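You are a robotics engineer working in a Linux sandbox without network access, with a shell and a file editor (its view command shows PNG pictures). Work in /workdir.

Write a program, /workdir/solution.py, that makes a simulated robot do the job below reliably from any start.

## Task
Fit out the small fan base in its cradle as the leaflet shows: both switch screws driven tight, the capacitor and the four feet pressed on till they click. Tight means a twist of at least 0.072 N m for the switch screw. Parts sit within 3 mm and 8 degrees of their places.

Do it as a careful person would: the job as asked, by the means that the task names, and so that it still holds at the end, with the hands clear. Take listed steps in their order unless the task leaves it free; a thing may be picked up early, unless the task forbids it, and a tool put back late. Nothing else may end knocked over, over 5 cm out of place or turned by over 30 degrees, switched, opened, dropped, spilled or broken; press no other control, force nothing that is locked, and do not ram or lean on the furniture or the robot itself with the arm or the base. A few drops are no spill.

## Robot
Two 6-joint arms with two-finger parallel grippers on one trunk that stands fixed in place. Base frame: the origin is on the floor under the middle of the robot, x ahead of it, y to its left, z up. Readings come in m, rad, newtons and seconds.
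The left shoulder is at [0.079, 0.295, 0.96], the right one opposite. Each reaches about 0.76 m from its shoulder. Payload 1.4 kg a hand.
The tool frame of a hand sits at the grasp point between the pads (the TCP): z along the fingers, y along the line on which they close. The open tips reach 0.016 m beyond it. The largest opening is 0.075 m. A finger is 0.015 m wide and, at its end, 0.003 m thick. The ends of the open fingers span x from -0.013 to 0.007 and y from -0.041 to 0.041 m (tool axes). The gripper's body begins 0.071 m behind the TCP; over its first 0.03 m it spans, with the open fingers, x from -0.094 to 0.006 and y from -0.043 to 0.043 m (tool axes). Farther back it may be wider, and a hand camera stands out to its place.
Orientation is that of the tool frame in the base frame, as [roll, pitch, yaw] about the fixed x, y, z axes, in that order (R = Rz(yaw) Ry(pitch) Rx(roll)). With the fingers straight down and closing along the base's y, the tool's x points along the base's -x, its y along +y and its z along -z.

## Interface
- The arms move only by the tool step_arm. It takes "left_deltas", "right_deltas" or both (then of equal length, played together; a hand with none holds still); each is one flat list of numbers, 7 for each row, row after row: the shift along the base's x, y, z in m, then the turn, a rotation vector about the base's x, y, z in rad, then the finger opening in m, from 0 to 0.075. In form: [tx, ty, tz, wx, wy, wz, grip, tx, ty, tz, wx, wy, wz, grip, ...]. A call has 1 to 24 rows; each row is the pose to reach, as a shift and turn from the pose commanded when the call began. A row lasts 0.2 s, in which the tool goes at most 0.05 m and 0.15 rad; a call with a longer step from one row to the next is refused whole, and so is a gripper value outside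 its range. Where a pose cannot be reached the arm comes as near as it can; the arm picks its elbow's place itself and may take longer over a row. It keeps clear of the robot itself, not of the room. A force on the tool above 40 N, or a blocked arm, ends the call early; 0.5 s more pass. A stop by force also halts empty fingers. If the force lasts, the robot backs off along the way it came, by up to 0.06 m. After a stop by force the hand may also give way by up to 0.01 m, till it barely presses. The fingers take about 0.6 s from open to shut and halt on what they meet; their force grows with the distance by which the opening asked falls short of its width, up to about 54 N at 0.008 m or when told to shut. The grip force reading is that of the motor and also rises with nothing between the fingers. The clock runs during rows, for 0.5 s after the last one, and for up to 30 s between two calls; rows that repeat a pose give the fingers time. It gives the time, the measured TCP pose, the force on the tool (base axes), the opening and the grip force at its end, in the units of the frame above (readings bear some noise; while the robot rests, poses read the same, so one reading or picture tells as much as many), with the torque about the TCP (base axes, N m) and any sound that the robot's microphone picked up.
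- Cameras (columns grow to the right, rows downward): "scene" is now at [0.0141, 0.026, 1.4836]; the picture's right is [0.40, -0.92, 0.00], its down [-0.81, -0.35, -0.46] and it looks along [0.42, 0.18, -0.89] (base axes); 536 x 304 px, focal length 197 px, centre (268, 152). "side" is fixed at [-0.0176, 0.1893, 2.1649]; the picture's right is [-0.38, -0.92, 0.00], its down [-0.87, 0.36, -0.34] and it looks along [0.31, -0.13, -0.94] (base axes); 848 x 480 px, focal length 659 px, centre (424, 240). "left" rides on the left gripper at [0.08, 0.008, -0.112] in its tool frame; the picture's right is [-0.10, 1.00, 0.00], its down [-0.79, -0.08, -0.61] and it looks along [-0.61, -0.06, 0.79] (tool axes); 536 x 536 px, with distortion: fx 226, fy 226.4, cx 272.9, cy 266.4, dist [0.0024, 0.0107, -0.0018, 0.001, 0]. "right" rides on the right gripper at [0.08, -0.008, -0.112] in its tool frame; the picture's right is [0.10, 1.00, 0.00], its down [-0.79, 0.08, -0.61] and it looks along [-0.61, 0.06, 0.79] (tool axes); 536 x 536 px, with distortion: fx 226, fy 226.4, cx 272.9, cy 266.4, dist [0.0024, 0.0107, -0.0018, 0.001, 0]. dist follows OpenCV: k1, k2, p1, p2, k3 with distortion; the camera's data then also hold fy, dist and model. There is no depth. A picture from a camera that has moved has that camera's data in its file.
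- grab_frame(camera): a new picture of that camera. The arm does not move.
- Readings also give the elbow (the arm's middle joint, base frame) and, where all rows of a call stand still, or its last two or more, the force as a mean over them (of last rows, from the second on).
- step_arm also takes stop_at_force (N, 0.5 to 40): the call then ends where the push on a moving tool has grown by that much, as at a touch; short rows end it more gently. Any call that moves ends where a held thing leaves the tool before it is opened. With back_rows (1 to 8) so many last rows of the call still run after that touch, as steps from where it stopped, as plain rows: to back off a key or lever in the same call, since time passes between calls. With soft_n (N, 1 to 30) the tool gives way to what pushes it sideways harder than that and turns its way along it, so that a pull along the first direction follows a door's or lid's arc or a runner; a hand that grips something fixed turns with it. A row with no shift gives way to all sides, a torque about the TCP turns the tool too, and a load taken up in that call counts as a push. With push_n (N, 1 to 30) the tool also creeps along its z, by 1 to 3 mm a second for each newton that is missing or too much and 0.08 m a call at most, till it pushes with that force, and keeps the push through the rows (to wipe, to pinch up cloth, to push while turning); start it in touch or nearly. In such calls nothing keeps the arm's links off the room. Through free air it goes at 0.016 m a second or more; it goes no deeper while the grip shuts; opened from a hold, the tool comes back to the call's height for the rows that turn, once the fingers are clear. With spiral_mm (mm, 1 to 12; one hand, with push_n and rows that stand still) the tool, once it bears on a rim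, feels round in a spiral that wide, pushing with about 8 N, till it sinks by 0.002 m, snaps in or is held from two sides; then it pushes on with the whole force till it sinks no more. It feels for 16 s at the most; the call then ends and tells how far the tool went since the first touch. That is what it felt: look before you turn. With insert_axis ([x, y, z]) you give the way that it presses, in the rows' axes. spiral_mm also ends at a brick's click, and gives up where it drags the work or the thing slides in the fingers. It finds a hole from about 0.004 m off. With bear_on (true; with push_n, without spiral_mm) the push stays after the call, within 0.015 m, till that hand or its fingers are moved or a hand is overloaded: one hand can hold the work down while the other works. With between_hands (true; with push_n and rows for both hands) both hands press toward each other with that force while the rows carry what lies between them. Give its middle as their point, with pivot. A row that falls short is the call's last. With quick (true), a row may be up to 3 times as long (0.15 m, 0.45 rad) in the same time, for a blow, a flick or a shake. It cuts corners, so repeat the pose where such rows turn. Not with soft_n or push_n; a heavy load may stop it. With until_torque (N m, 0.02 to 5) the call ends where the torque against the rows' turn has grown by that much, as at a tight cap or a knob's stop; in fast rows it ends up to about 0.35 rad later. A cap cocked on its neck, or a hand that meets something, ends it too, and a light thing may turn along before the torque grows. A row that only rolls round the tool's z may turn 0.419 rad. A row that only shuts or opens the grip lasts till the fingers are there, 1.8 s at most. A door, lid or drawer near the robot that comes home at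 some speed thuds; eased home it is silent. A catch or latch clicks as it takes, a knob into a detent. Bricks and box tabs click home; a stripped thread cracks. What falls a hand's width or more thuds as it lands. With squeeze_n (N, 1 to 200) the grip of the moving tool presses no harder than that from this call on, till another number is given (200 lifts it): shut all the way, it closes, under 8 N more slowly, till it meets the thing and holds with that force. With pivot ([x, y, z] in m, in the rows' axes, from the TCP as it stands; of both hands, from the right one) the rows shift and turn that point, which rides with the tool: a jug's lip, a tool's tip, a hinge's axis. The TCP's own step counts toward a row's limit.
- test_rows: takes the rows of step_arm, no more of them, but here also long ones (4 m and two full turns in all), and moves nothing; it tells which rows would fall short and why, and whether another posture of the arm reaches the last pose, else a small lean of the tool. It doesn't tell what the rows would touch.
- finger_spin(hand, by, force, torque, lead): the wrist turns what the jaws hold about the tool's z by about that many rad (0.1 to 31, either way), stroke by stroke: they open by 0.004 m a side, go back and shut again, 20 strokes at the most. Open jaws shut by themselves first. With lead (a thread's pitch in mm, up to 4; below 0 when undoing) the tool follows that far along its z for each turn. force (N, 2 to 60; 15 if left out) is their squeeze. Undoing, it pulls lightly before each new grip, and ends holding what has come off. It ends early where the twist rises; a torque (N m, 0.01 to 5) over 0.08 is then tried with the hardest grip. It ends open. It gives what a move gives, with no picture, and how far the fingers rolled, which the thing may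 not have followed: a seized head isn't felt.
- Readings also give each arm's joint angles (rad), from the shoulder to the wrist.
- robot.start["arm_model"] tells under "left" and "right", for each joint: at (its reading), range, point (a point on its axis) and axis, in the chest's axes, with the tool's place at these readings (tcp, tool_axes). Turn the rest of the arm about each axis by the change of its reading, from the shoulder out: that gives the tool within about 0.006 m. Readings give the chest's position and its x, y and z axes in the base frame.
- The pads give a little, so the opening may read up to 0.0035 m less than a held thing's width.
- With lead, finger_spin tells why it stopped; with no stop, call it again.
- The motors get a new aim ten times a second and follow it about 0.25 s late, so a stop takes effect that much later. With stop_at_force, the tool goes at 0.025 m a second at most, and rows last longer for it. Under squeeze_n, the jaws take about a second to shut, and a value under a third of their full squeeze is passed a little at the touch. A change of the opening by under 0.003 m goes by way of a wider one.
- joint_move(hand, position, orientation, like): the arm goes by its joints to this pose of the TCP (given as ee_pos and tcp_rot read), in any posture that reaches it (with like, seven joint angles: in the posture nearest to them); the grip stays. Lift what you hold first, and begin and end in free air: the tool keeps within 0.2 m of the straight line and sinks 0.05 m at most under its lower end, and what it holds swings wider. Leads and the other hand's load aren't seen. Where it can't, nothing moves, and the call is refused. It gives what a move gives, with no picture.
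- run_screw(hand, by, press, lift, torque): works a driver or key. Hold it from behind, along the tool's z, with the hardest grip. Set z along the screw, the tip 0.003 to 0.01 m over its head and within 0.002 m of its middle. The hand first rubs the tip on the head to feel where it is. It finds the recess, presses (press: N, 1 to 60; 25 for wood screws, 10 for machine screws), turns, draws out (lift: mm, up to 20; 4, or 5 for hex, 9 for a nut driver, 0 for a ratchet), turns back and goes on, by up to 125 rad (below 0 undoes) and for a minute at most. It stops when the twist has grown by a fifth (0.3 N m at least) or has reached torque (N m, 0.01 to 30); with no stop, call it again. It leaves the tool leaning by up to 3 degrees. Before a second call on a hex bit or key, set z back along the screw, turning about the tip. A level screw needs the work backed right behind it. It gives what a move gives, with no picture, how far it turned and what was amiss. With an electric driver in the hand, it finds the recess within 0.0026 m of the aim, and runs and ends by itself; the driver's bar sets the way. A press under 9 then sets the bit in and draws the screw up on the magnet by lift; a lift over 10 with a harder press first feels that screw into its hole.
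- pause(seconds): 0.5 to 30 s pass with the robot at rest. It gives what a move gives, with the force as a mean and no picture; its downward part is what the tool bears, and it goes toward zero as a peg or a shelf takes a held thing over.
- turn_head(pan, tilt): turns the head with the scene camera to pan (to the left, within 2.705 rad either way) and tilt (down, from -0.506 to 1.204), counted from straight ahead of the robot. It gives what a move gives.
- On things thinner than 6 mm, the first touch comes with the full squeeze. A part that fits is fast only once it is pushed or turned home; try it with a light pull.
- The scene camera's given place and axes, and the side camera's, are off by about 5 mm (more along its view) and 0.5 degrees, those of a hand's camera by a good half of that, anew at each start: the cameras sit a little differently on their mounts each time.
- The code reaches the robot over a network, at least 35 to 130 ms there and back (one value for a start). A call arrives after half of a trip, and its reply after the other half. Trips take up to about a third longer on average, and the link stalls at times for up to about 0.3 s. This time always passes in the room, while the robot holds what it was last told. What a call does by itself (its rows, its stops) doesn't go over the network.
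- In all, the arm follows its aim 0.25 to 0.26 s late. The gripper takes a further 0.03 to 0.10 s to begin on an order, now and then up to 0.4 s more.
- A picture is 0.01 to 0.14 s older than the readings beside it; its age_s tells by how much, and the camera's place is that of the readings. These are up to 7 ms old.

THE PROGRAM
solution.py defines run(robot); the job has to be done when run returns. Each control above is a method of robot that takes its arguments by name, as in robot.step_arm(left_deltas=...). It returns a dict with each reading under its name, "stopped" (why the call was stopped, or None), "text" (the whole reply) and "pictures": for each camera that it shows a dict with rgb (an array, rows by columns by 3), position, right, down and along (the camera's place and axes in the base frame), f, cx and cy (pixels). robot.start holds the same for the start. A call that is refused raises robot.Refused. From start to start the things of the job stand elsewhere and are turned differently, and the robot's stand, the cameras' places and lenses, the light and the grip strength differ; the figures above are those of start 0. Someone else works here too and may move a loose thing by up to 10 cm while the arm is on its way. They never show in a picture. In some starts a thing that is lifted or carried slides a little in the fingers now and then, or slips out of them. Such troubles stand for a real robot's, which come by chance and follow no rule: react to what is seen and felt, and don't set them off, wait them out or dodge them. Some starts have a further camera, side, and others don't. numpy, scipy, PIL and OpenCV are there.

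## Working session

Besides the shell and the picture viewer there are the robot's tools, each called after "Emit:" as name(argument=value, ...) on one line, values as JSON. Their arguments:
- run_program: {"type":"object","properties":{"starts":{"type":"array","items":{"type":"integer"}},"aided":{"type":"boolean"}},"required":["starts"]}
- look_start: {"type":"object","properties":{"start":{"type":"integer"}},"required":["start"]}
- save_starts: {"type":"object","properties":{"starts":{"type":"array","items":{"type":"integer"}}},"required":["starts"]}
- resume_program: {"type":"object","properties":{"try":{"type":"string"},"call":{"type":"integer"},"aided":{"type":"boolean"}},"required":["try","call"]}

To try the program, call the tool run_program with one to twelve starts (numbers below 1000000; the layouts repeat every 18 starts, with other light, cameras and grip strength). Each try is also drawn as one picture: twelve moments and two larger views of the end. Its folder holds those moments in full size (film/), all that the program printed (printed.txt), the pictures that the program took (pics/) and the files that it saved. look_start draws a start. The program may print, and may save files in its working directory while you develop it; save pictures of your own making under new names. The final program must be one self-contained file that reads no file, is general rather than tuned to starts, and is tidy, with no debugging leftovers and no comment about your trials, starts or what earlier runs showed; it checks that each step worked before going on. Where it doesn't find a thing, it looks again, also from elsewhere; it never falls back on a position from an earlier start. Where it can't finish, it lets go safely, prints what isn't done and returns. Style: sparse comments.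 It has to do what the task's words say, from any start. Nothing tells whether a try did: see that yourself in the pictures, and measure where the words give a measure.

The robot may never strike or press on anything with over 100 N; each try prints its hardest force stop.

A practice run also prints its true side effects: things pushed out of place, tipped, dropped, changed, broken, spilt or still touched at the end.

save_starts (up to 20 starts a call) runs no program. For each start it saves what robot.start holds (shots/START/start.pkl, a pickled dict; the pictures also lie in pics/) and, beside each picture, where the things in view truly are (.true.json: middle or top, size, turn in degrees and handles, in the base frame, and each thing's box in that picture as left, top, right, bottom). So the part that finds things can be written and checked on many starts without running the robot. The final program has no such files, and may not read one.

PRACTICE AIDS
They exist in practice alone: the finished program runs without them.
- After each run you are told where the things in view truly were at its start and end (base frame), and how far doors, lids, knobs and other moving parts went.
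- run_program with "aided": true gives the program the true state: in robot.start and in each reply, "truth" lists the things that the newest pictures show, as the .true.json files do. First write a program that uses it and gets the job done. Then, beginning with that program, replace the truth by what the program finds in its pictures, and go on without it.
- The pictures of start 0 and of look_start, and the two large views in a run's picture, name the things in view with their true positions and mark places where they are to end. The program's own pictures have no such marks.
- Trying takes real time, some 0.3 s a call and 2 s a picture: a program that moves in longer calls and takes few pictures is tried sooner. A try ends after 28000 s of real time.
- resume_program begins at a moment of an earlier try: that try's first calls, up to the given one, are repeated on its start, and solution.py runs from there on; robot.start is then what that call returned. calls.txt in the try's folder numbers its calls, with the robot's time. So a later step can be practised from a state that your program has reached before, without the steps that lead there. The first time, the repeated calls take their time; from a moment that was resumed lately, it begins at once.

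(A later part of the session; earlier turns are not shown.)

```bash
cd /workdir; cat src/plan.py; sed -n 1,330p src/handle.py
```

```text
# ---------------------------------------------------------------- choosing grips

def grip_costs(bench, arm, thing, T, slack, grips=None, least=0.001):
    """For each grip of the thing at the pose T the least cost of having the hand there, and the tool's pose for it."""
    G, width = grips or thing.kind.grips[:2]
    tools = T @ thing.kind.turns[:, None] @ G
    cost = np.full(tools.shape[:2], np.inf)
    ok = (abs(tools[..., 2, 1]) < (0.7 if grips else 0.125)) & (tools[..., 2, 2] < 0.05)
    room, elbow = np.zeros((2,) + ok.shape)
    q, room[ok] = arm.reach(tools[ok])
    elbow[ok] = q[:, 2]
    for w in np.unique(width):
        some = (room > 0.01) & (width == w)
        if some.any():
            hand, balls = tools[some], hand_balls(round((w + slack) / MM), arm.side)
            tips, behind = (bench.room(arm, hand, balls[(balls[:, 2] > -0.015) == near], but=thing, alone=True) for near in (True, False))
            clear = np.minimum(tips, behind)
            eye = hand[:, :3, :3] @ unit(arm.lens[:3, 3])
            awkward = (np.arccos(-hand[:, 2, 2].clip(-1, 1)) / 0.9) ** 2 + 30 * hand[:, 2, 1] ** 2 + 7 * np.maximum(0, 1.05 - elbow[some]) ** 2
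            awkward += 60 * np.maximum(0, 0.7 - elbow[some]) ** 2
            cramped = 1.5 * np.maximum(0, 1 - room[some] / 0.2) ** 2 + 1.5 * np.maximum(0, 1 - clear / 0.004) ** 2 + 4 * (clear < 0.001)
            cramped += 3 * (least > 0) * np.maximum(0, 1 - behind / 0.012) ** 2
            blind = 1 - eye[:, 2] + 15 * np.maximum(0, eye[:, 2] - thing.kind.steepest)
            cost[some] = np.where(clear < least, np.inf, awkward + cramped + blind)
    for who, R in thing.misses if T is thing.T else []:
        cost += 4 * (who == arm.name) * np.exp((np.sum(tools[..., :3, :3] * R, (-1, -2)) - 3) / 0.2)
    best = cost.argmin(0)
    return cost.min(0), tools[best, np.arange(len(G))]


def seat_costs(bench, arm, thing, seat, grips=None, least=-0.001):
    """As grip_costs for the part in its seat; where that is hard on the hand, it may let go a little above it or aslant."""
    options = []
    for drop, lean in seat.ways:
        cost, tools = grip_costs(bench, arm, thing, shifted(bench.base @ seat.T @ pose(rot(-EY * lean)), EZ * drop), 0.005, grips, least)
        options.append((cost + drop * 120 + lean * 15, tools, np.full(len(cost), drop)))
    cost, tools, drops = (np.array(column) for column in zip(*options))
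    best = cost.argmin(0), np.arange(cost.shape[1])
    return cost[best], tools[best], drops[best]


def spare_places(bench, thing, rests):
    """For each way to lie, free places within easy reach of the left arm, of the right arm and of both, as (rest, pose)."""
    step, size = 0.005, (70, 142)
    local = np.indices((*size, 1)).reshape(3, -1).T * step + (bench.front - 0.01, -0.39, 0)
    grid = apply(bench.base, local)
    outlines = [ConvexHull(apply(T, shape.hull)[:, :2]).equations for shape, T in bench.solids() if T is not thing.T]
    edge = (local[:, 0] - bench.front + 0.012) / 2
    free = np.min([edge, bench.clutter.bare(grid) + 0.005] + [(grid[:, :2] @ e[:, :2].T + e[:, 2]).max(1) for e in outlines], 0)
    away = [np.linalg.norm(grid[:, :2] - arm.root[:2], axis=1) for arm in bench.arms]
    for index, rest in rests:
        for yaw in thing.kind.yaws(rest, math.pi / 6):
            cells = np.round(apply(flat(0, 0, 0, yaw) @ rest, thing.shape.skin)[:, :2] / step).astype(int)
            covered = np.zeros(2 * abs(cells).max(0) + 1, bool)
            covered[tuple((cells + abs(cells).max(0)).T)] = True
            spare = ndimage.minimum_filter(free.reshape(size), footprint=covered, mode='constant').ravel()
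            cramped = 5 * np.maximum(0, 0.035 - spare) + 10 * (spare < 0.008)
            for k in {(score + cramped).argmin() for score in (abs(away[0] - 0.38), abs(away[1] - 0.38), np.maximum(*away))}:
                if spare[k] > 0.008:
                    yield index, bench.base @ flat(*local[k], yaw) @ rest


class Move:
    """One arm takes the thing by a grip and brings the tool to a pose; the thing lies in the rest, or is in its seat if that is None."""

    def __init__(self, cost, arm, G, width, take, put=None, rest=None, drop=0.0):
        self.cost, self.arm, self.G, self.width, self.take, self.put, self.rest, self.drop = cost, arm, G, width, take, put, rest, drop
        self.slack, self.room, self.rough = 0.009, 0.001, False


def next_move(bench, thing, there):
    """The first move of the cheapest way to a goal, given as by seat_costs for each arm; it may lead over up to three spare places."""
    G, width, own = thing.kind.grips
    here = [grip_costs(bench, arm, thing, thing.T, 0.009) for arm in bench.arms]
    start, goal = np.array([h[0] for h in here]) + own, np.array([t[0] for t in there])
    a, g = np.unravel_index((start + goal).argmin(), start.shape)
    best = Move((start + goal)[a, g], bench.arms[a], G[g], width[g], here[a][1][g], there[a][1][g], None, there[a][2][g])
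    if best.cost > 6 and np.isfinite(start).any():
        stops = []
        for index, T in spare_places(bench, thing, list(enumerate(thing.kind.rests))[:None if thing.rest else 1]):
            both = [grip_costs(bench, arm, thing, T, 0.009) for arm in bench.arms]
            stops.append((np.array([b[0] for b in both]), [b[1] for b in both], index))
        costs = np.array([s[0].ravel() for s in stops]).reshape(len(stops), start.size)
        fare = np.tile(own, 2) + 1.5
        onward = (costs + goal.ravel() + fare).min(1)
        links = np.array([(costs + row + fare).min(1) for row in costs]).reshape(len(stops), len(stops))
        for _ in range(2 if stops else 0):
            onward = np.minimum(onward, (links + onward).min(1))
        total = costs + start.ravel() + onward[:, None]
        if stops and total.min() < best.cost:
            k, a, g = np.unravel_index(total.argmin(), (len(stops),) + start.shape)
            best = Move(total.min(), bench.arms[a], G[g], width[g], here[a][1][g], stops[k][1][a][g], stops[k][2])
    return best if np.isfinite(best.cost) else None


def surface(shape, step):
    pts = []
    for face in (f for faces in shape.faces for f in faces):
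        n = int(np.linalg.norm(face - face[0], axis=1).max() / step) + 2
        u, v = np.indices((n, n)).reshape(2, -1, 1) / (n - 1)
        pts += [face[0] + u * (a - face[0] + v * (b - a)) for a, b in zip(face[1:], face[2:])]
    pts = np.vstack(pts)
    return pts[np.unique(np.round(pts / step), axis=0, return_index=True)[1]]


def pinch(bench, arm, thing):
    """The best way to nip a thing that no proper grip can get at, found by sampling round the best so far."""
    size, rng = thing.shape.ball[3], bench.rng
    pts = apply(thing.T, surface(thing.shape, size / 10))
    top = np.r_[thing.at[:2], pts[:, 2].max() - 0.003]
    heading = math.atan2(*(top - arm.root)[1::-1])

    def poses(x):
        tools = np.tile(np.eye(4), (len(x), 1, 1))
        tools[:, :3, :3] = Rotation.from_euler('ZYX', x[:, :3] + (heading, 0, 0)).as_matrix() @ DOWN
        tools[:, :3, 3] = top + x[:, 3:] * size - tools[:, :3, 2] * 0.012
        return tools

    def rate(x):
        tools = poses(x)
        q, spare = arm.reach(tools)
        merit, width, clear = np.minimum(0, spare - 0.02) * 100 - 50, np.zeros(len(x)), np.zeros(len(x))
        for k in np.nonzero(spare > 0)[0]:
            p = apply(inv(tools[k]), pts) / MM
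            inside = pad_overlap(p[:, ::2])
            if (inside > 0).sum() > 3:
                ends, near = np.sort(p[inside > 0, 1])[[0, 1, 2, -3, -2, -1]], p[inside > -3, 1]
                tools[k], width[k] = tools[k] @ pose(None, EY * (near.max() + near.min()) / 2 * MM), np.ptp(near) * MM
                bite = min(inside[s * (p[:, 1] - ends.mean()) > 0.36 * np.ptp(p[inside > -6, 1])].max(initial=-3) for s in (1, -1))
                axes = abs(tools[k][:3, 1] @ thing.T[:3, :3])
                askew = math.acos(min(1, max(math.hypot(*axes[:2]), axes[2]) if thing.kind.round else axes.max()))
                merit[k] = min(bite, 4) - 3 * max(0, 2.5 - bite) - (askew / 0.4) ** 2 - 20 * max(0, askew - 0.55) - 25 * max(0, 0.72 - q[k, 2])
                merit[k] -= 30 * (width[k] > 0.06)
        gaps = np.ceil(width / 0.002) * 2 + 4
        for gap in np.unique(gaps[width > 0]):
            some = (gaps == gap) & (width > 0)
            clear[some] = bench.room(arm, tools[some], hand_balls(int(gap), arm.side), but=thing, alone=True) / MM
        merit += np.minimum(clear, 2) + 0.3 * np.minimum(clear, 6) + np.minimum(0, arm.reach(tools)[1] - 0.02) * 100
        for who, R in thing.misses:
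            merit -= 2 * (who == arm.name) * np.exp((np.sum(tools[:, :3, :3] * R, (1, 2)) - 3) / 0.1)
        return merit, tools, width, clear * MM

    x = rng.uniform(-1, 1, (40000, 6)) * (3.1, 1.2, 0.7, 0.4, 0.4, 0.1)
    x = x[arm.reach(poses(x))[1] > 0][:400]
    if not len(x):
        return None
    merit = rate(x)[0]
    for spread in np.geomspace(0.25, 0.02, 12):
        keep = np.argsort(-merit)[:max(5, int(spread * 160))]
        new = x[rng.choice(keep, 300)] + rng.normal(0, spread, (300, 6)) * (1, 0.6, 1, 1, 1, 0.6)
        x, merit = np.vstack([x[keep], new]), np.r_[merit[keep], rate(new)[0]]
    merit, tool, width, clear = (r[0] for r in rate(x[[merit.argmax()]]))
    move = Move(10 - merit, arm, inv(thing.T) @ tool, width, tool)
    move.slack, move.room, move.rough = 0.006, min(clear, 0.001) - 0.001, True
    return move if merit > -6 and clear > -0.0005 else None


def any_move(bench, thing):
    """A move that only gets the thing into a hand, to be laid down somewhere handier."""
    G, width, own = thing.kind.grips
    moves = []
    for arm in bench.arms:
        cost, tools = grip_costs(bench, arm, thing, thing.T, 0.009)
        g = (cost + own).argmin()
        moves.append(Move(cost[g] + own[g], arm, G[g], width[g], tools[g]))
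    if min(move.cost for move in moves) > 9:
        moves += [move for move in (pinch(bench, arm, thing) for arm in bench.arms) if move]
    best = min(moves, key=lambda move: move.cost)
    if not np.isfinite(best.cost):
        raise Trouble('the %s is out of reach' % thing.name)
    return best


def choose(bench, seat):
    """Which loose part goes to the seat, and its first move; parts of a kind are shared out among their seats."""
    for arm in bench.arms:
        arm.fix = np.eye(4)
    seats = [seat] + [s for s in SEATS if s.name == seat.name and s is not seat and not s.done]
    loose = [t for t in bench.things if t.name == seat.name and not t.fitted]
    order = (0,)
    if len(loose) > 1:
        here = [[grip_costs(bench, arm, t, t.T, 0.009)[0] for arm in bench.arms] for t in loose]
        there = [[seat_costs(bench, arm, loose[0], s)[0] for arm in bench.arms] for s in seats]
        costs = np.array([[min(15, (np.array(h) + t + loose[0].kind.grips[2]).min()) for t in there] for h in here])
        costs[:, 0] -= [50 * (math.dist(t.at, apply(bench.base @ seat.T, t.kind.middle)) < 0.02) for t in loose]
        order = min(itertools.permutations(range(len(loose)), len(seats)), key=lambda p: sum(costs[i][k] for k, i in enumerate(p)) + 0.01 * costs[p[0]][0])
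    thing = loose[order[0]]
    there = [seat_costs(bench, arm, thing, seat) for arm in bench.arms]
    move = next_move(bench, thing, there)
    if move is None or len(thing.misses) > 1 and move.cost > 12:
        if not any(np.isfinite(costs).any() for costs, _, _ in there):
            raise Trouble('no hand can get at the seat of the ' + seat.name)
        move = any_move(bench, thing)
    return thing, move


class Seat:
    """A part's place in the base. depth: how far it goes down after it first meets something. drop: how high it may be let go.
    near: the height under which it is surely in."""

    def __init__(self, name, x, y, z, depth, near, drop=0.0, clicks=False, fine=0.75, push=1.0, leans=()):
        self.name, self.T, self.done, self.fast = name, flat(x * MM, y * MM, z * MM), False, False
        self.depth, self.near, self.clicks, self.fine, self.push = depth * MM, near * MM, clicks, fine, push
        self.ways = [(d * MM, 0) for d in np.linspace(0, drop, 4 if drop else 1)] + [(lean * 0.01, lean) for lean in leans]


SEATS = ([Seat(colour + ' key', -34, y, FLOOR - 12.5, 12.5, 2.5, 4) for colour, y in (('red', 33), ('white', 11), ('yellow', -11), ('blue', -33))]
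         + [Seat('switch', -34, 0, BOSS, 8.6, 2, leans=(0.05, 0.1))]
         + [Seat('screw', -34, y, BOSS - 4.3, 7.3, 2, fine=0.6, push=0.6) for y in (61, -61)]
         + [Seat('capacitor', 18, -47, FLOOR, 9, 5, clicks=True), Seat('terminal', 6, 8, FLOOR, 10, 2.5, 3), Seat('weight', 18, 55, FLOOR, 13, 2.5, 3),
            Seat('grommet', 73.65, 0, 62.4, 17.6, 2.5, 10), Seat('plate', 0, 0, POST, 3.2, 1.2)]
         + [Seat('foot', x, y, RIM - 11.5, 11.5, 5.5, clicks=True, fine=0.6) for x, y in POSTS])


# ---------------------------------------------------------------- taking, carrying and fitting

def nearest_turn(kind, T, like):
    """Of the poses that look the same as T the one nearest to another."""
    if kind.round:
        x = T[:3, :3].T @ like[:3, 0]
        return T @ flat(0, 0, 0, math.atan2(x[1], x[0]))
    return max((T @ turn for turn in kind.turns), key=lambda S: np.trace(S[:3, :3].T @ like[:3, :3]))


def best_fit(view, shape, starts, stiff, prior, reaches=(4, 3, 2, 1.5, 1.5)):
    return max((fit_edges(shape, T, [view], stiff, reaches, prior) for T in starts), key=lambda fit: fit.score)


def unhide(view, T):
    view.hiders = [h for h in view.hiders if h[1] is not T]


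def shows(view, shape, T):
    """The share of the shape's edges that the picture could show."""
    return len(view.visible(shape, T)) / max(1, len(shape.seen(apply(inv(T), view.T[:3, 3]))))


def presence(view, thing, T):
    """The share of the thing's outline in the picture that is filled with its colour."""
    mask = paint(view, np.zeros(view.odd.shape, np.uint8), thing.shape, T)
    y, x = np.nonzero(cv2.erode(mask, np.ones((3, 3))))
    y, x = y[::1 + len(y) // 300], x[::1 + len(y) // 300]
    ok = ~view.hidden(view.on_level(np.c_[x, y], apply(T, thing.kind.middle)[2])) if len(x) else np.zeros(0, bool)
    return np.mean((view.odd[y, x] & np.isin(view.colour[y, x], FAMILY[thing.kind.colour]))[ok]) if ok.sum() > 8 else 0.0


def refit(view, thing, prior, spread=()):
    """Fits of a lying thing from starts spread across the line of sight. Without the base in view, the camera's height is in doubt."""
    ray, doubt = unit(thing.at - view.T[:3, 3]), np.array([0.003, 0.003, 0.001 if view.share > 0.6 else 0.002])
    if thing.name == 'screw':
        glint, middle = Glint(view, thing.at, 0.009), pose(None, thing.at)
        turns = (0, -0.15, 0.15, -0.3, 0.3) if len(spread) and thing.rest == 1 else (0,)
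        return [glint.match(middle @ flat(0, 0, 0, turn) @ inv(middle) @ thing.T, doubt) for turn in turns]
    side = unit(np.cross(ray, EZ))
    up = np.cross(side, ray)
    starts = [shifted(thing.T, u * side + v * doubt ** 2 * up / (doubt ** 2 @ up ** 2)) for u, v in ((0, 0), *spread)]
    return [fit_edges(thing.shape, T, [view], lying(thing.kind, prior, 0.003, 0.1, doubt[2]), (4, 3, 2, 1.5, 1.5), prior) for T in starts]


def adopt(view, thing, T):
    """A thing on the bench stays at its height, so the rest is the hand's error."""
    sink = pose(None, EZ * (thing.at - apply(T, thing.kind.middle))[2] * (thing.name != 'plate'))
    thing.T, view.arm.fix = sink @ T, sink @ view.arm.fix


def confirm(bench, view, thing):
    """Correct the thing's pose by a close picture. False: it is not there. None: its place does not show."""
    unhide(view, thing.T)
    if shows(view, thing.shape, thing.T) < (0.25 if thing.name == 'plate' else 0.5):
        return None
    fits = refit(view, thing, thing.T, [*COMPASS[::4] * 0.0025, *COMPASS[1::2] * 0.004])
    if thing.name == 'screw':
        fit = max(fits, key=lambda fit: fit.score)
        ahead = lead(screw_ways([view], apply(fit.T, thing.kind.middle)), fit.T)
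        there = fit.share > 0.5 and ahead > -12
        say('confirm screw', 'share %.2f lead %.1f base %.2f' % (fit.share, ahead, view.share), (fit.T - thing.T)[:3, 3] * 1e3, pic=(view, thing.shape, fit.T))
    else:
        sort_colours(bench, view)
        fit, filled = max(((fit, presence(view, thing, fit.T)) for fit in fits), key=lambda f: f[0].score / max(f[0].count, 20) + f[1])
        say('confirm', thing.name, 'share %.2f presence %.2f base %.2f' % (fit.share, filled, view.share), (fit.T - thing.T)[:3, 3] * 1e3, pic=(view, thing.shape, fit.T))
        there = fit.share > 0.6 and filled > 0.2 or fit.share > 0.35 and filled > 0.55
        if there and fit.share < 0.8 and len(thing.kind.rests) > 1:
            T, at, thing.T = thing.T, thing.at, None
            there = not any(s.rest != thing.rest and math.dist(s.at, at) < 0.02 and s.score > 0.3 and s.share > fit.share + 0.15
                            for s in study(bench, view, [thing.name]))
            thing.T = T
    if there:
        adopt(view, thing, fit.T)
    return bool(there)


def leeway(R, shift, turn):
    """Weights for Arm.settle: what the tool may be off by along and about these axes (mm, mrad)."""
    return block_diag(R.T, R.T) / (np.r_[np.ones(3) * shift, np.ones(3) * turn] * 1e-3)[:, None]


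def upright_axes(tool):
    """Axes with z up and y along the line on which the fingers close."""
    return flat(0, 0, 0, math.atan2(-tool[0, 1], tool[1, 1]))[:3, :3]


def finger_room(bench, arm, tools, gap, but):
    return bench.room(arm, tools, hand_balls(round(gap / MM), arm.side), but=but, alone=True)


def way_out(bench, arm, tool, balls, but=None):
    """The direction, in the plane of the pads, in which the hand best backs off from the pose."""
    def merit(d):
        tools = np.array([shifted(tool, d * s) for s in (0.006, 0.012, 0.02, 0.03, 0.045, 0.06)])
        room = np.minimum(0.012, bench.room(arm, tools, balls, but=but, alone=True))
        return room.mean() + room.min() + 0.003 * d[2] - 0.001 * d @ tool[:3, 2] - 0.02 * np.mean(arm.reach(tools)[1] < 0)

    ways = [tool[:3, :3] @ (math.sin(a), 0, -math.cos(a)) for a in np.radians(np.arange(-90, 91, 10))]
    return max([d for d in ways if d[2] > 0.6] or [EZ], key=merit)


def back_off(bench, arm, but=None, least=0.03):
    """Leave a tight place, until there is room to travel."""
    tool = arm.tool()
    back = way_out(bench, arm, tool, arm.balls(), but)
    path = []
    for s in (0.005, 0.013, 0.02, 0.03, 0.045, 0.06, 0.08):
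        q, room = arm.solve(shifted(tool, back * s))
        path.append(q if room > 0 else bench.raised(arm, arm.q, s))
        if s >= least and bench.room(arm, arm.tool(path[-1]), alone=True)[0] > 0.015:
            break
    arm.follow(path, pace=0.5)


def take(bench, move, thing):
    """True if the hand has the thing; if not, the thing's place is known anew."""
    arm, first = move.arm, thing.T
    grip = inv(thing.T) @ move.take
    slack = next((s for s in (0.024, 0.02, 0.016, 0.012) if finger_room(bench, arm, move.take, move.width + s, thing)[0] > 0.004), move.slack)
    gap = min(move.width + slack, OPEN)
    back = way_out(bench, arm, move.take, hand_balls(round(gap / MM), arm.side), thing)
    above = max(0.006, (apply(thing.T, thing.shape.hull)[:, 2].max() + 0.004 - apply(move.take, (0, 0, 0.016))[2]) / back[2])

    def at(distance):
        return shifted(thing.T @ grip, back * distance)

    def room(*distances):
        return finger_room(bench, arm, [at(s) for s in distances], gap, thing).min()

    def watched(distance):
        view = bench.look(arm)
        unhide(view, thing.T)
        fit = refit(view, thing, first)[0]
        if fit.share > 0.5 and fit.count > 12 and shows(view, thing.shape, thing.T) > 0.25:
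            adopt(view, thing, fit.T)
        watched.dbg = (view, thing.shape, thing.T), fit.share, view.share
        return at(distance)

    stops = [0, above, above + 0.018]
    while room(stops[-1]) < 0.012 and len(stops) < 7 and arm.reach(at(stops[-1] + 0.015))[1] > 0:
        stops.append(stops[-1] + 0.015)
    thing.misses.append((arm.name, move.take[:3, :3]))
    if not bench.travel(arm, arm.solve(at(stops[-1]))[0], gap):
        return False
    view = bench.look(arm)
    there = confirm(bench, view, thing)
    if there is None:
        view = bench.look_at(arm, thing.at, 0.15 + thing.shape.ball[3], show=thing.skin)
        there = view is not None and confirm(bench, view, thing)
        if there is not False:
            if not bench.travel(arm, arm.solve(at(stops[-1]))[0]):
                return False
            bench.look(arm)
    if there is False:
        recover(bench, thing, thing.at, [view] if view else [])
        return False
    if arm.reach(at(0))[1] < 0 or room(0) < move.room - 0.002:
        say('grip no longer fits')
        thing.misses.pop()
        return False
    axes, n = upright_axes(move.take), len(arm.dbg)
    for near, far in reversed(list(zip(stops, stops[1:]))):
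        tight = min(room(near, (near + far) / 2) + 0.002, 1 if near else slack / 2) / MM
        if tight < 7 and arm.reach(at(far))[1] > 0:
            arm.settle(lambda: watched(far), leeway(axes, (max(1.2, tight / 2.5), max(1.0, tight / 3.5), 4), 30), tries=6)
        arm.follow([arm.solve(at(s))[0] for s in ((near + far) / 2, near + 0.001)], pace=0.3)
    off = arm.settle(lambda: watched(0), leeway(axes, np.array([1.3, 1.0, 1]) * thing.kind.ease, (35, 70, 40)), tries=10)
    slip = untwist(inv(at(0)) @ arm.tool())
    if off < 3 + move.rough:
        arm.fingers(0)
    say('take', thing.name, arm.name, 'q2 %.2f slack %.0f room %.0f off %.1f n %d' % (arm.q[2], slack * 1e3, tight, off, len(arm.dbg) - n), slip * 1e3,
        'gap %.1f of %.1f' % (arm.gap * 1e3, move.width * 1e3), 'share %.2f base %.2f' % watched.dbg[1:], pic=watched.dbg[0])
    if not (0.003 if move.rough else move.width - 0.005) < arm.gap < move.width + 0.002:
        arm.fingers(gap)
        arm.follow([arm.solve(at(s))[0] for s in stops[1:]], pace=0.4)
        return False
    thing.held, thing.T, thing.width, arm.load = inv(move.G @ twist(slip * (1, 0, 1, 0, 1, 0))), None, min(move.width, arm.gap + 0.003), thing
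    thing.misses = []
    back_off(bench, arm)
    thing.gauged_at = arm.q
    if move.rough:
        gauge_pinched(bench.look(arm))
    elif not gauge(bench.look(arm)) and not thing.doubted:
        move.put, move.rough, thing.doubted = None, True, True
    return True


def in_hand(thing, shifts, turns):
    """How firmly the pads fix the held thing's pose, for fit_edges: the ways it may shift and how far it may turn, in the tool's axes."""
    loose = block_diag(np.eye(3) * 0.0003 ** 2 + sum(np.outer(s, s) for s in shifts), np.diag(np.square(turns)))
    A = adjoint(pose(None, (0, 0, -0.01)) @ thing.held)
    stiff = A.T @ np.linalg.inv(loose) @ A
    stiff[5, 5] += 1e6 * thing.kind.round
    return stiff


def gauge(view):
    """See how the hand holds what it has taken. Along the line of sight, the grip itself tells more than the picture."""
    thing, P = view.arm.load, view.load
    unhide(view, P)
    across = unit(np.cross(EY, thing.held[:3, 3] - view.arm.lens[:3, 3]))
    starts = [view.tool @ shifted(thing.held, across * s * MM) for s in (0, -2, 2, -4, 4)]
    stiff = in_hand(thing, (across * 0.0015, EY * 0.0005), (0.02, 0.008 + 0.3 * thing.shape.ball[3] * (not thing.kind.round), 0.02 + 0.2 * thing.kind.round))
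    fit = best_fit(view, thing.shape, starts, stiff, P)
    say('gauge', 'share %.2f n %d base %.2f' % (fit.share, fit.count, view.share), untwist(inv(view.tool) @ fit.T @ inv(thing.held)) * 1e3, pic=(view, thing.shape, fit.T))
    if fit.share < 0.55:
        pivot, stiff = pose(None, apply(thing.held, thing.kind.middle)), in_hand(thing, (EX * 0.002, EZ * 0.002), (0.02, 0.15, 0.05))
        starts = [view.tool @ pivot @ pose(rot(EY * a)) @ inv(pivot) @ thing.held for a in (-0.9, -0.6, -0.3, 0.3, 0.6, 0.9)]
        other = best_fit(view, thing.shape, starts, stiff, None, (5, 4, 3, 2, 1.5, 1.5))
        say(' regauge', 'share %.2f n %d' % (other.share, other.count), untwist(inv(view.tool) @ other.T @ inv(thing.held)) * 1e3)
        fit = other if other.share > max(0.65, fit.share + 0.25) else fit
    if fit.share > 0.45:
        thing.held = inv(view.tool) @ fit.T
    return fit.share > 0.45


def gauge_pinched(view):
    """A nipped thing has either stayed as it lay or turned to lie flat between the pads."""
    thing, pivot = view.arm.load, pose(None, (0, 0, 0.012))
    unhide(view, view.load)
    y = thing.held[1, :3]
    axis = thing.held[:3, :3] @ unit(y * ((1, 1, 0) if thing.kind.round and abs(y[2]) < 0.7 else abs(y) == abs(y).max()))
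    turn = unit(np.cross(axis, EY)) * math.acos(min(1, axis[1]))
    starts = [pivot @ pose(rot(turn * s)) @ inv(pivot) @ thing.held for s in (1, 0.5, 0)]
    stiff = in_hand(thing, np.eye(3) * 0.0015, (0.08, 0.08, 0.08))
    fit = max((fit_edges(thing.shape, view.tool @ T, [view], stiff, (5, 4, 3, 2, 1.5, 1.5)) for T in starts), key=lambda fit: fit.score)
    say('gauge pinched', 'share %.2f n %d' % (fit.share, fit.count), 'turn', turn * 1e3, untwist(inv(view.tool) @ fit.T @ inv(thing.held)) * 1e3, pic=(view, thing.shape, fit.T))
    thing.held = inv(view.tool) @ fit.T if fit.share > 0.45 else starts[0]


def watch_load(view):
    """Follow the load if it has clearly slid or swung in the pads."""
    thing, P = view.arm.load, view.load
    unhide(view, P)
    still = fit_edges(thing.shape, P, [view], [1e-4] * 3 + [2e-3] * 3, (1.5, 1.5))
    if still.count > 40 and still.share < 0.7:
        down, pivot = -unit(view.tool[2, :3] * (1, 0, 1)), pose(None, (0, 0, 0.01))
        starts = [shifted(thing.held, down * s * MM) for s in (0, -3, 3, -6, 6)]
        starts += [pivot @ pose(rot(EY * a * min(0.15, 0.004 / thing.shape.ball[3]))) @ inv(pivot) @ thing.held for a in (-1, 1, -2, 2)]
        stiff = in_hand(thing, (down * 0.0025, EX * 0.0008, EZ * 0.0008), (0.02, 0.08, 0.02))
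        fit = best_fit(view, thing.shape, [view.tool @ T for T in starts], stiff, P)
        if fit.share > max(0.75, still.share + 0.3):
            say('SLID', 'share %.2f was %.2f n %d' % (fit.share, still.share, fit.count), untwist(inv(view.tool) @ fit.T @ inv(thing.held)) * 1e3, pic=(view, thing.shape, fit.T))
            thing.held = inv(view.tool) @ fit.T
    return view


def release(bench, arm):
    thing = arm.load
    arm.shake([arm.q], [0.6] * 2)
    thing.T, thing.held, arm.load = arm.tool() @ thing.held, None, None
    slack = next((s for s in (0.016, 0.012, 0.008) if finger_room(bench, arm, arm.tool(), thing.width + s, thing)[0] > 0.0015), 0.005)
    arm.fingers(thing.width + slack)
    back_off(bench, arm, thing)


def set_down(bench, arm, goal, rest):
    thing = arm.load

    def tool(height=0.0):
        return shifted(goal, EZ * height) @ inv(thing.held)

    if not bench.travel(arm, arm.solve(tool(0.025))[0]):
        return False
    arm.follow([arm.solve(tool(0.006))[0]], pace=0.3)
    watch_load(bench.look(arm))
    arm.settle(lambda: tool(0.004), leeway(np.eye(3), (4, 4, 2), (20, 20, 60)), tries=6)
    for _ in range(3):
        before = arm.tool()[2, 3]
        arm.dip(0.005)
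        bears = before - arm.tool()[2, 3] < 0.002
        if bears and before < tool(0.005)[2, 3]:
            break
    off = (arm.tool() - tool())[:3, 3]
    if np.linalg.norm(off[:2]) > 0.015 or off[2] > (0.02 if bears else 0.008):
        say('not set down', off * 1e3)
        back_off(bench, arm)
        return False
    release(bench, arm)
    thing.T, thing.rest = shifted(goal, off * (1, 1, 0)), rest
    say('set down', off * 1e3, thing.at, tru(thing.name.split()[-1], thing.at))
    return True


def aim(arm, goal, tip, hover, shift, lean, spin, tries):
    """Hold the tool so that lowering it by the shoulder brings it to the goal; tip is the point that counts."""
    lever = arm.tool()[:3, :3] @ tip
    moved = np.block([[np.eye(3), np.cross(lever, np.eye(3))], [np.zeros((3, 3)), np.eye(3)]])
    arc = moved @ arm.chain.jacobian(arm.q)[:, 1]
    along = np.eye(6) - np.outer(arc / arc[2] * (1, 1, 0, 1, 1, 1), np.eye(6)[2])
    return arm.settle(goal, leeway(np.eye(3), (shift, shift, 2), (lean, lean, spin)) @ along @ moved, np.eye(6)[2] * hover / 0.002, tries)


def press(arm, tip, forces):
    """Push down harder and harder; True at a click."""
    before = arm.clicks
    for force in forces:
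        arm.dip(0.001, force, tip)
        say(' push', force, arm.clicks - before)
        if arm.clicks > before:
            return True
    return False


class Fitting:
    """Brings the thing that an arm holds into its seat, which it may be let go above by drop."""

    def __init__(self, bench, arm, seat, goal, drop):
        self.bench, self.arm, self.thing, self.seat, self.goal, self.drop = bench, arm, arm.load, seat, goal, drop
        self.aside, self.touches = np.zeros(3), 0

    def tool(self, height):
        return shifted(self.goal, EZ * height + self.aside) @ inv(self.thing.held)

    def at(self, height):
        return self.arm.solve(self.tool(height))[0]

    @property
    def error(self):
        return (self.arm.tool() @ self.thing.held - self.goal)[:3, 3]

    @property
    def tip(self):
        return self.thing.held[:3, 3]

    def see(self, tag=None):
        self.view = watch_load(self.bench.look(self.arm))
```

```bash
cd /workdir; sed -n 331,600p src/handle.py
```

```text
        if tag:
            say(tag, untwist(inv(self.goal) @ self.arm.tool() @ self.thing.held)[3:] * 1e3, 'xyz', self.error * 1e3, 'base %.2f' % self.view.share,
                tru_in(self.bench, self.thing, self.goal), pic=(self.view, self.thing.shape, self.arm.tool() @ self.thing.held) if tag == ' stuck' else None)
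        return self.error[2]

    def watched(self, height):
        self.see()
        return self.tool(height)

    def learn(self):
        """The camera tells little about the distance to the thing; the height at which it bears beside its seat does."""
        ray = unit(self.tip - self.arm.lens[:3, 3])
        loose = np.outer(ray, ray) * (4 if self.thing.kind.round else 2) / (1 + 4 * self.touches) + np.diag([0.1, 0, 0.1])
        up = self.arm.tool()[2, :3]
        self.thing.held = shifted(self.thing.held, loose @ up / (up @ loose @ up + 0.3) * np.clip(self.seat.depth - self.error[2], -0.005, 0.005))
        self.touches += 1

    def lift(self):
        self.arm.follow([self.at(h) for h in np.linspace(self.error[2], self.seat.depth + 0.005, 3)[1:]], pace=0.3)

    def feel(self):
        """Set a stem down beside its hole on purpose, to learn where its end is."""
        arm, seat, side = self.arm, self.seat, upright_axes(self.tool(0))[:, 1] * 0.004
        self.aside = max((side, -side), key=lambda d: self.bench.room(arm, shifted(self.tool(seat.depth), d), arm.balls()[:-len(self.thing.shape.skin)], alone=True)[0])
        aim(arm, lambda: self.watched(seat.depth), self.tip, 0.004, 1.0, 30, 90, 5)
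        height = self.error[2]
        for depth in (height - seat.depth + 0.001, 0.003, 0.003):
            arm.dip(depth)
            before, height = height, self.see(' feel')
            if before - height < 0.0008:
                self.touches = 0
                self.learn()
                break
        self.lift()
        self.aside = np.zeros(3)

    def enter(self):
        arm, seat, size = self.arm, self.seat, self.thing.shape.ball[3]
        n = len(arm.dbg)
        off = aim(arm, lambda: self.watched(seat.depth), self.tip, 0.0035, seat.fine, min(30, 1.2 / size), 90 if self.thing.kind.round else min(25, 0.6 / size), 8)
        say(' aim %.1f n %d q2 %.2f' % (off, len(arm.dbg) - n, arm.q[2]), self.error * 1e3, 'aside', self.aside[:2] * 1e3)
        if off > 3:
            return False
        low = max(seat.depth - 0.006, self.drop - 0.001, -0.002)
        arm.dip(self.error[2] - low)
        height = self.see(' dip')
        if height > seat.depth + 0.002:
            arm.dip(height - low, 1.5, self.tip)
            height = self.see(' dip again')
        level = height
        for turn, force in enumerate(np.array([2.5, 4, 6]) * seat.push):
            if height < self.drop + seat.near or turn and height > seat.depth - 0.002:
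                break
            arm.shake([arm.q, self.at(max(self.drop - 0.001, height - 0.005))], [0.9] * 4, -EZ * force, self.tip)
            height = self.see(' shaken')
        if height < self.drop + seat.near:
            return True
        self.see(' stuck')
        if abs(height - level) < 0.0015 and level > seat.depth - (0.0015 if self.touches else 0.003):
            self.learn()
        return False

    def press(self):
        """True if the part is as good as home; a slanting finger may bear on something just before the click."""
        return press(self.arm, self.tip, (6, 10, 14)) or self.see(' no click') < 0.003

    def come_over(self):
        arm, seat = self.arm, self.seat
        heights = seat.depth + np.array([0.02, 0.03, 0.045, 0.06])
        high = next((h for h in heights if self.bench.room(arm, self.tool(h), alone=True)[0] > 0.012), heights[-1])
        if not self.bench.travel(arm, self.bench.raised(arm, self.at(seat.depth), high - seat.depth)):
            return False
        self.see()
        if self.bench.room(arm, self.tool(seat.depth + 0.008), alone=True)[0] < 0.006:
            arm.settle(lambda: self.watched(high), leeway(np.eye(3), (1.5, 1.5, 6), 30), tries=4)
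        arm.follow([self.at(h) for h in np.linspace(high, seat.depth + 0.006, 4)[1:]], pace=0.3)
        return True

    def run(self):
        arm, seat, clicks = self.arm, self.seat, self.arm.clicks
        for attempt in range(12):
            if attempt == 5:
                back_off(self.bench, arm)
                if self.bench.travel(arm, self.thing.gauged_at):
                    gauge(self.bench.look(arm))
            if attempt in (0, 5):
                self.aside = np.zeros(3)
                if not self.come_over():
                    return False
                if self.thing.kind.round:
                    self.feel()
            entered = self.enter()
            if (arm.clicks > clicks or entered and self.press()) if seat.clicks else entered:
                say('IN', self.thing.name, 'attempt', attempt)
                return True
            self.lift()
            self.aside = np.r_[COMPASS[attempt * 7 % 16], 0] * 0.0005 * math.sqrt(attempt if attempt < 5 else attempt - 4)
        back_off(self.bench, arm)
        return False


def push_home(bench, thing, forces):
    """Press on the thing's top with the tips of the shut fingers. True at a click."""
    top, G = EZ * thing.shape.hull[:, 2].max(), []
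    for yaw, lean in itertools.product(np.arange(0, 2 * math.pi / len(thing.kind.turns), math.pi / 12), np.radians(np.arange(-50, 51, 10))):
        R = rot(EZ * yaw) @ rot(EY * lean) @ DOWN
        G.append(pose(R, top - R @ (0.00575 if R[2, 0] < -0.01 else -0.0043 if R[2, 0] > 0.01 else 0.0007, 0, 0.016)))
    options = [(arm, *grip_costs(bench, arm, thing, thing.T, 0, (np.array(G), np.zeros(len(G))))) for arm in bench.arms]
    arm, cost, tools = min(options, key=lambda o: o[1].min())
    if not np.isfinite(cost.min()):
        return False
    tool = tools[cost.argmin()]
    tip = apply(inv(tool) @ thing.T, top)
    say('push home', thing.name, arm.name, 'cost %.1f tilt %.0f' % (cost.min(), math.degrees(math.acos(min(1, -tool[2, 2])))))

    def watched():
        bench.look(arm)
        return tool

    bench.park(arm.partner)
    if not bench.travel(arm, bench.raised(arm, arm.solve(tool)[0], 0.03), 0):
        return False
    arm.follow([arm.solve(shifted(watched(), EZ * 0.01))[0]], pace=0.3)
    clicks = arm.clicks
    if aim(arm, watched, tip, 0.007, 1.3, 50, 150, 5) < 3:
        arm.dip((arm.tool() - tool)[2, 3] + 0.001)
        if arm.clicks == clicks:
            press(arm, tip, forces)
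        say(' pushed', (arm.tool() - watched())[:3, 3] * 1e3, arm.clicks - clicks)
    back_off(bench, arm, thing)
    return arm.clicks > clicks


def sits(view, thing):
    """Whether the picture shows the thing down in its seat."""
    unhide(view, thing.T)
    stiff = [0.0006, 0.0006, 0.004, 0.04, 0.04, 0.001 if thing.kind.round else 0.03]
    fit = best_fit(view, thing.shape, [shifted(thing.T, EZ * h * MM) for h in (0, 3, 6, 9, 12)], stiff, thing.T)
    say('check', thing.name, 'share %.2f n %d base %.2f' % (fit.share, fit.count, view.share), untwist(inv(thing.T) @ fit.T) * 1e3, tru_in(None, thing, thing.T), pic=(view, thing.shape, fit.T))
    return fit.share > 0.6 and fit.count > 20 and (fit.T - thing.T)[2, 3] < 0.0025 and fit.T[2, 2] > math.cos(0.09)


def near_seat(views, thing):
    """The pose of a thing that has stayed on or near its seat, by these pictures together; None if it does not show there."""
    lean, pivot = min(0.45, 0.008 / thing.shape.ball[3]), pose(None, thing.kind.middle)
    ways = [(np.zeros(2), np.zeros(2))] + [(d * 0.003, d[::-1] * (-s, s)) for d in COMPASS[::2] for s in (0, lean)]
    starts = [thing.T @ pivot @ pose(rot((*turn, 0)), (*shift, h * MM)) @ inv(pivot) for shift, turn in ways for h in (0, 5, 10)]
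    stiff = [0.003, 0.003, 0.005, 0.2, 0.2, 0.001 if thing.kind.round else 0.15]
    fit = max((fit_edges(thing.shape, T, views, stiff, (4, 3, 2, 1.5, 1.5)) for T in starts), key=lambda fit: fit.score)
    say('near seat', thing.name, 'share %.2f n %d' % (fit.share, fit.count), untwist(inv(thing.T) @ fit.T) * 1e3, pic=[(view, thing.shape, fit.T) for view in views])
    return fit.T if fit.share > 0.55 and fit.count > 20 * len(views) else None


def check_seat(bench, arm, thing):
    """True if the thing sits. One that stands proud is pushed down; one that lies amiss is found anew."""
    if sits(bench.look(arm), thing):
        return True
    seat, at = thing.T, thing.at
    for last in (False, True):
        views = []
        for spin in (None, 1.1, -1.1):
            view = glance(bench, at, 0.14 + thing.shape.ball[3], show=thing.skin, spin=spin) if len(views) < 2 else None
            if view is not None:
                if sits(view, thing):
                    return True
                views.append(view)
        T = near_seat(views, thing) if views else None
        if T is None:
            try:
                recover(bench, thing, at, views)
            except Missing:
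                thing.T = seat
            return math.dist(thing.at, at) < 0.002
        shift, turn = apply(T, thing.kind.middle) - at, np.linalg.norm(rotvec(T[:3, :3] @ seat[:3, :3].T))
        if np.linalg.norm(shift) < 0.0025 and turn < 0.1:
            return True
        if last or thing.name == 'screw' or np.linalg.norm(shift[:2]) > 0.003 or turn > 0.2:
            thing.T, thing.rest = T, 0
            return False
        push_home(bench, thing, (3, 6))


def insert(bench, arm, seat):
    thing, clicks = arm.load, arm.clicks
    cost, tools, drop = seat_costs(bench, arm, thing, seat, (inv(thing.held)[None], np.array([thing.width])), -0.003)
    if not np.isfinite(cost[0]):
        say('held badly')
        return False
    goal = shifted(tools[0] @ thing.held, -EZ * drop[0])
    if not Fitting(bench, arm, seat, goal, drop[0]).run():
        return False
    release(bench, arm)
    thing.T = nearest_turn(thing.kind, bench.base @ seat.T, goal)
    if seat.clicks:
        seat.fast = arm.clicks > clicks or any(push_home(bench, thing, (6, 10, 14, 18)) for _ in range(2))
    thing.fitted = seat.fast or check_seat(bench, arm, thing)
    return thing.fitted


def put_aside(bench, arm):
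    """Lay the load down wherever the hand can, at need tilted as it is held. True if it is known how it lies then."""
    thing, options = arm.load, []
    bench.park(arm.partner)
    grips = inv(thing.held)[None], np.array([thing.width])
    rests = list(enumerate(thing.kind.rests + [thing.kind.resting((arm.tool() @ thing.held)[:3, :3])]))[thing.name == 'driver':]
    for index, T in spare_places(bench, thing, rests):
        cost, tools = grip_costs(bench, arm, thing, T, 0.009, grips, -0.001)
        options.append((cost[0] + 3 * (index > 0) + 12 * (index == rests[-1][0]), tools[0], index))
    for cost, tool, index in sorted(options, key=lambda o: o[0])[:12:3]:
        if np.isfinite(cost) and set_down(bench, arm, tool @ thing.held, index):
            return index < rests[-1][0]
    raise Trouble('there is no place to lay down the ' + thing.name)


def carry_out(bench, thing, move, seat=None):
    """Make the move and cope with what goes amiss. True if the thing has been taken."""
    arm = move.arm
    say('move', thing.name, arm.name, 'cost %.1f' % move.cost, 'tilt %.0f' % math.degrees(math.acos(min(1, -move.take[2, 2]))), move.rest, move.drop, 'rough' * move.rough)
    bench.park(arm.partner)
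    try:
        if not take(bench, move, thing):
            return False
        if move.put is not None and move.rest is None:
            seat.done = insert(bench, arm, seat)
        elif move.put is not None and arm.reach(move.put @ inv(move.G) @ inv(thing.held))[1] > 0:
            set_down(bench, arm, move.put @ inv(move.G), move.rest)
        if arm.load and (not put_aside(bench, arm) or move.rough):
            recover(bench, thing, thing.at)
    except Dropped:
        look_for_dropped(bench, arm)
    except Missing:
        return False
    return True


def look_for_dropped(bench, arm):
    say('DROPPED')
    thing, near = arm.load, arm.tool()[:3, 3]
    thing.held = arm.load = None
    back_off(bench, arm)
    with contextlib.suppress(Missing):
        recover(bench, thing, near)


def fit_part(bench, seat):
    for _ in range(12):
        seek_lost(bench, [seat])
        carry_out(bench, *choose(bench, seat), seat)
        if seat.done:
            return
    raise Trouble('the %s does not go in' % seat.name)


def bring_feet_round(bench):
    """Fetch the feet that the hands could no longer get at once the plate is on."""
    ghosts = [Thing(seat.name, bench.base @ seat.T, 0) for seat in SEATS if seat.name in ('plate', 'foot')]
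    for foot in [t for t in bench.things if t.name == 'foot']:
        for _ in range(4):
            seek_lost(bench, SEATS[12:])
            for arm in bench.arms:
                arm.fix = np.eye(4)
            bench.things += ghosts
            cost = min(grip_costs(bench, arm, foot, foot.T, 0.009)[0].min() for arm in bench.arms)
            del bench.things[-len(ghosts):]
            move = any_move(bench, foot) if cost > 6 else None
            if move is None or move.cost > cost - 1.5 or carry_out(bench, foot, move):
                break
```

```bash
cd /workdir; cut -c1-170 runs/034_start136/log.txt | sed -n '/^110 .*move white/,/^190 /p'; echo; cut -c1-170 runs/034_start128/log.txt | awk '$1>=1808' | head -70
```

```text
110 196s move white key left cost 2.0 tilt 30 None 0.0 
112 200s confirm white key share 0.86 presence 0.78 base 0.54 [ 2.5 -0.4  0.5]
132 215s take white key left q2 1.80 slack 24 room 12 off 0.9 n 8 [  0.1  -0.    0.3   7.6 -57.6  -0.5] gap 0.0 of 11.7 share 0.23 base 0.58
134 218s move white key left cost 3.8 tilt 12 0 0.0 
136 223s confirm white key share 0.80 presence 0.99 base 0.00 [-1.3  0.9 -0.1]
140 227s take white key left q2 1.38 slack 24 room 12 off 0.8 n 0 [-0.1  1.  -0.6  1.5 -3.2  3.4] gap 13.0 of 13.7 share 0.73 base 0.00
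142 228s gauge share 0.66 n 77 base 0.00 [-0.3  0.1 -0.2 -4.2  1.4  2.7]
153 250s set down [-2.5  0.4 -0.2] [0.47 0.35 0.75] [([0.455, 0.361, 0.753], 90.0, 0)]
153 250s move white key left cost 2.0 tilt 30 None 0.0 
155 254s confirm white key share 0.85 presence 0.87 base 0.46 [0.45 0.92 0.52]
167 263s take white key left q2 2.10 slack 24 room 12 off 0.9 n 4 [ -0.1   0.1   0.5  -4.8 -54.6   6.3] gap 0.0 of 11.7 share 0.22 base 0.75
169 266s move white key left cost 3.8 tilt 12 0 0.0 
171 272s confirm white key share 0.78 presence 1.00 base 0.00 [-1.4  0.2  0. ]
179 278s take white key left q2 1.51 slack 24 room 12 off 0.8 n 2 [ 0.1  0.5  1.  -2.2 -4.  -1.9] gap 13.0 of 13.7 share 0.79 base 0.00
181 280s gauge share 0.57 n 76 base 0.00 [-0.1  0.2 -0.  -3.1  0.1  0.9]
190 295s set down [-4.4  2.6 -0.4] [0.47 0.36 0.75] [([0.452, 0.363, 0.753], -90.0, 0)]

1808 1984s   !! step_arm heard: snap
1808 1984s  push 6 1
1808 1984s IN foot attempt 0
1811 1989s STEP 12 real 114 s
1811 1989s CHECKPOINT 12
1811 1989s move foot left cost 0.4 tilt 18 None 0.0 
1811 1989s winding
1811 1989s move foot left cost 1.3 tilt 18 None 0.0 
1811 1989s winding
1811 1989s move foot left cost 2.6 tilt 30 None 0.0 
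1813 2018s confirm foot share 0.95 presence 0.99 base 0.00 [ 5.4 -0.6 -2.3]
1831 2031s take foot left q2 0.69 slack 24 room 6 off 0.5 n 6 [-0.1 -0.1 -0.5  3.9  7.6 -5.9] gap 18.4 of 20.0 share 0.85 base 0.00
1833 2032s gauge share 0.97 n 73 base 0.00 [-0.1 -0.1 -0.1 -5.9 -0.2  3.4]
1843 2040s  feel [12.3 17.1  4.2] xyz [-2.4  2.9  9.4] base 0.82 TRUE [-9, 3, 10] tilt 1
1845 2042s  feel [11.7 18.4  3.4] xyz [-2.2  2.9  9.4] base 0.83 TRUE [-9, 3, 10] tilt 1
1851 2045s  aim 0.8 n 2 q2 1.44 [ 0.4  0.1 13.6] aside [0. 0.]
1853 2047s  dip [ 3.9 19.9 -0.5] xyz [-0.6 -0.2  2.6] base 0.85 TRUE [-5, 2, 2] tilt 1
1854 2048s   !! step_arm heard: snap
1854 2048s  push 6 1
1854 2048s IN foot attempt 0
1857 2052s STEP 13 real 126 s
1857 2052s CHECKPOINT 13
1857 2052s move foot left cost 1.1 tilt 6 None 0.0 
1857 2052s winding
1857 2052s move foot left cost 1.2 tilt 6 None 0.0 
1857 2052s winding
1857 2052s move foot left cost 1.4 tilt 6 None 0.0 
1857 2052s winding
1857 2052s move foot left cost 2.3 tilt 0 None 0.0 
1857 2052s winding
1857 2052s move foot left cost 2.5 tilt 24 None 0.0 
1857 2052s winding
1857 2052s move foot left cost 3.4 tilt 6 None 0.0 
1857 2052s winding
1857 2052s move foot left cost 2.8 tilt 18 None 0.0 
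1859 2085s confirm foot share 0.97 presence 1.00 base 0.99 [ 0.9  -0.07 -0.42]
1893 2107s take foot left q2 1.12 slack 24 room 6 off 0.9 n 10 [ 0.7  0.1  0.6  6.3  1.7 -3.9] gap 18.4 of 20.0 share 0.00 base 1.00
1895 2109s gauge share 0.70 n 60 base 1.00 [-0.3 -0.1 -0.1  7.9  2.  -2.6]
1905 2118s  feel [ 1.8 13.4 25.3] xyz [-3.3  2.7 11. ] base 0.80 TRUE [-10, 5, 11] tilt 2
1907 2120s  feel [ 1.8 13.6 25.2] xyz [-3.1  2.7 10.9] base 0.80 TRUE [-10, 5, 11] tilt 2
1915 2125s  aim 0.9 n 3 q2 2.15 [ 1.   0.8 15.3] aside [0. 0.]
1917 2126s  dip [ 0.5 11.2  4.2] xyz [-0.3 -0.5 10.8] base 0.84 TRUE [-6, 2, 10] tilt 1
1919 2129s  shaken [2.7 1.9 1.3] xyz [ 0.2 -1.1  4.2] base 0.85 TRUE [-6, 1, 3] tilt 1
1920 2130s   !! step_arm heard: snap
1920 2130s  push 6 1
1920 2130s IN foot attempt 0
1923 2134s STEP 14 real 195 s
1923 2134s CHECKPOINT 14
1923 2134s move foot left cost 3.6 tilt 6 None 0.0 
1923 2134s winding
1923 2134s move foot left cost 4.2 tilt 36 None 0.0 
1925 2147s confirm foot share 1.00 presence 1.00 base 1.00 [ 0.96  0.23 -0.07]
1939 2157s take foot left q2 1.45 slack 16 room 7 off 0.5 n 4 [-0.5  0.2  0.3 -1.9 -8.  -4.6] gap 18.4 of 20.0 share 0.94 base 1.00
1941 2159s gauge share 1.00 n 47 base 0.99 [ 0.01  0.07 -0.01  0.38  0.04  0.27]
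1941 2159s winding
1941 2159s winding
1941 2159s winding
1941 2159s winding
1941 2159s winding
1941 2159s EXC there is no place to lay down the foot
1941 2159s winding
1942 2178s STEP 15 real 70 s
1942 2178s CHECKPOINT 15
1942 2178s winding
```

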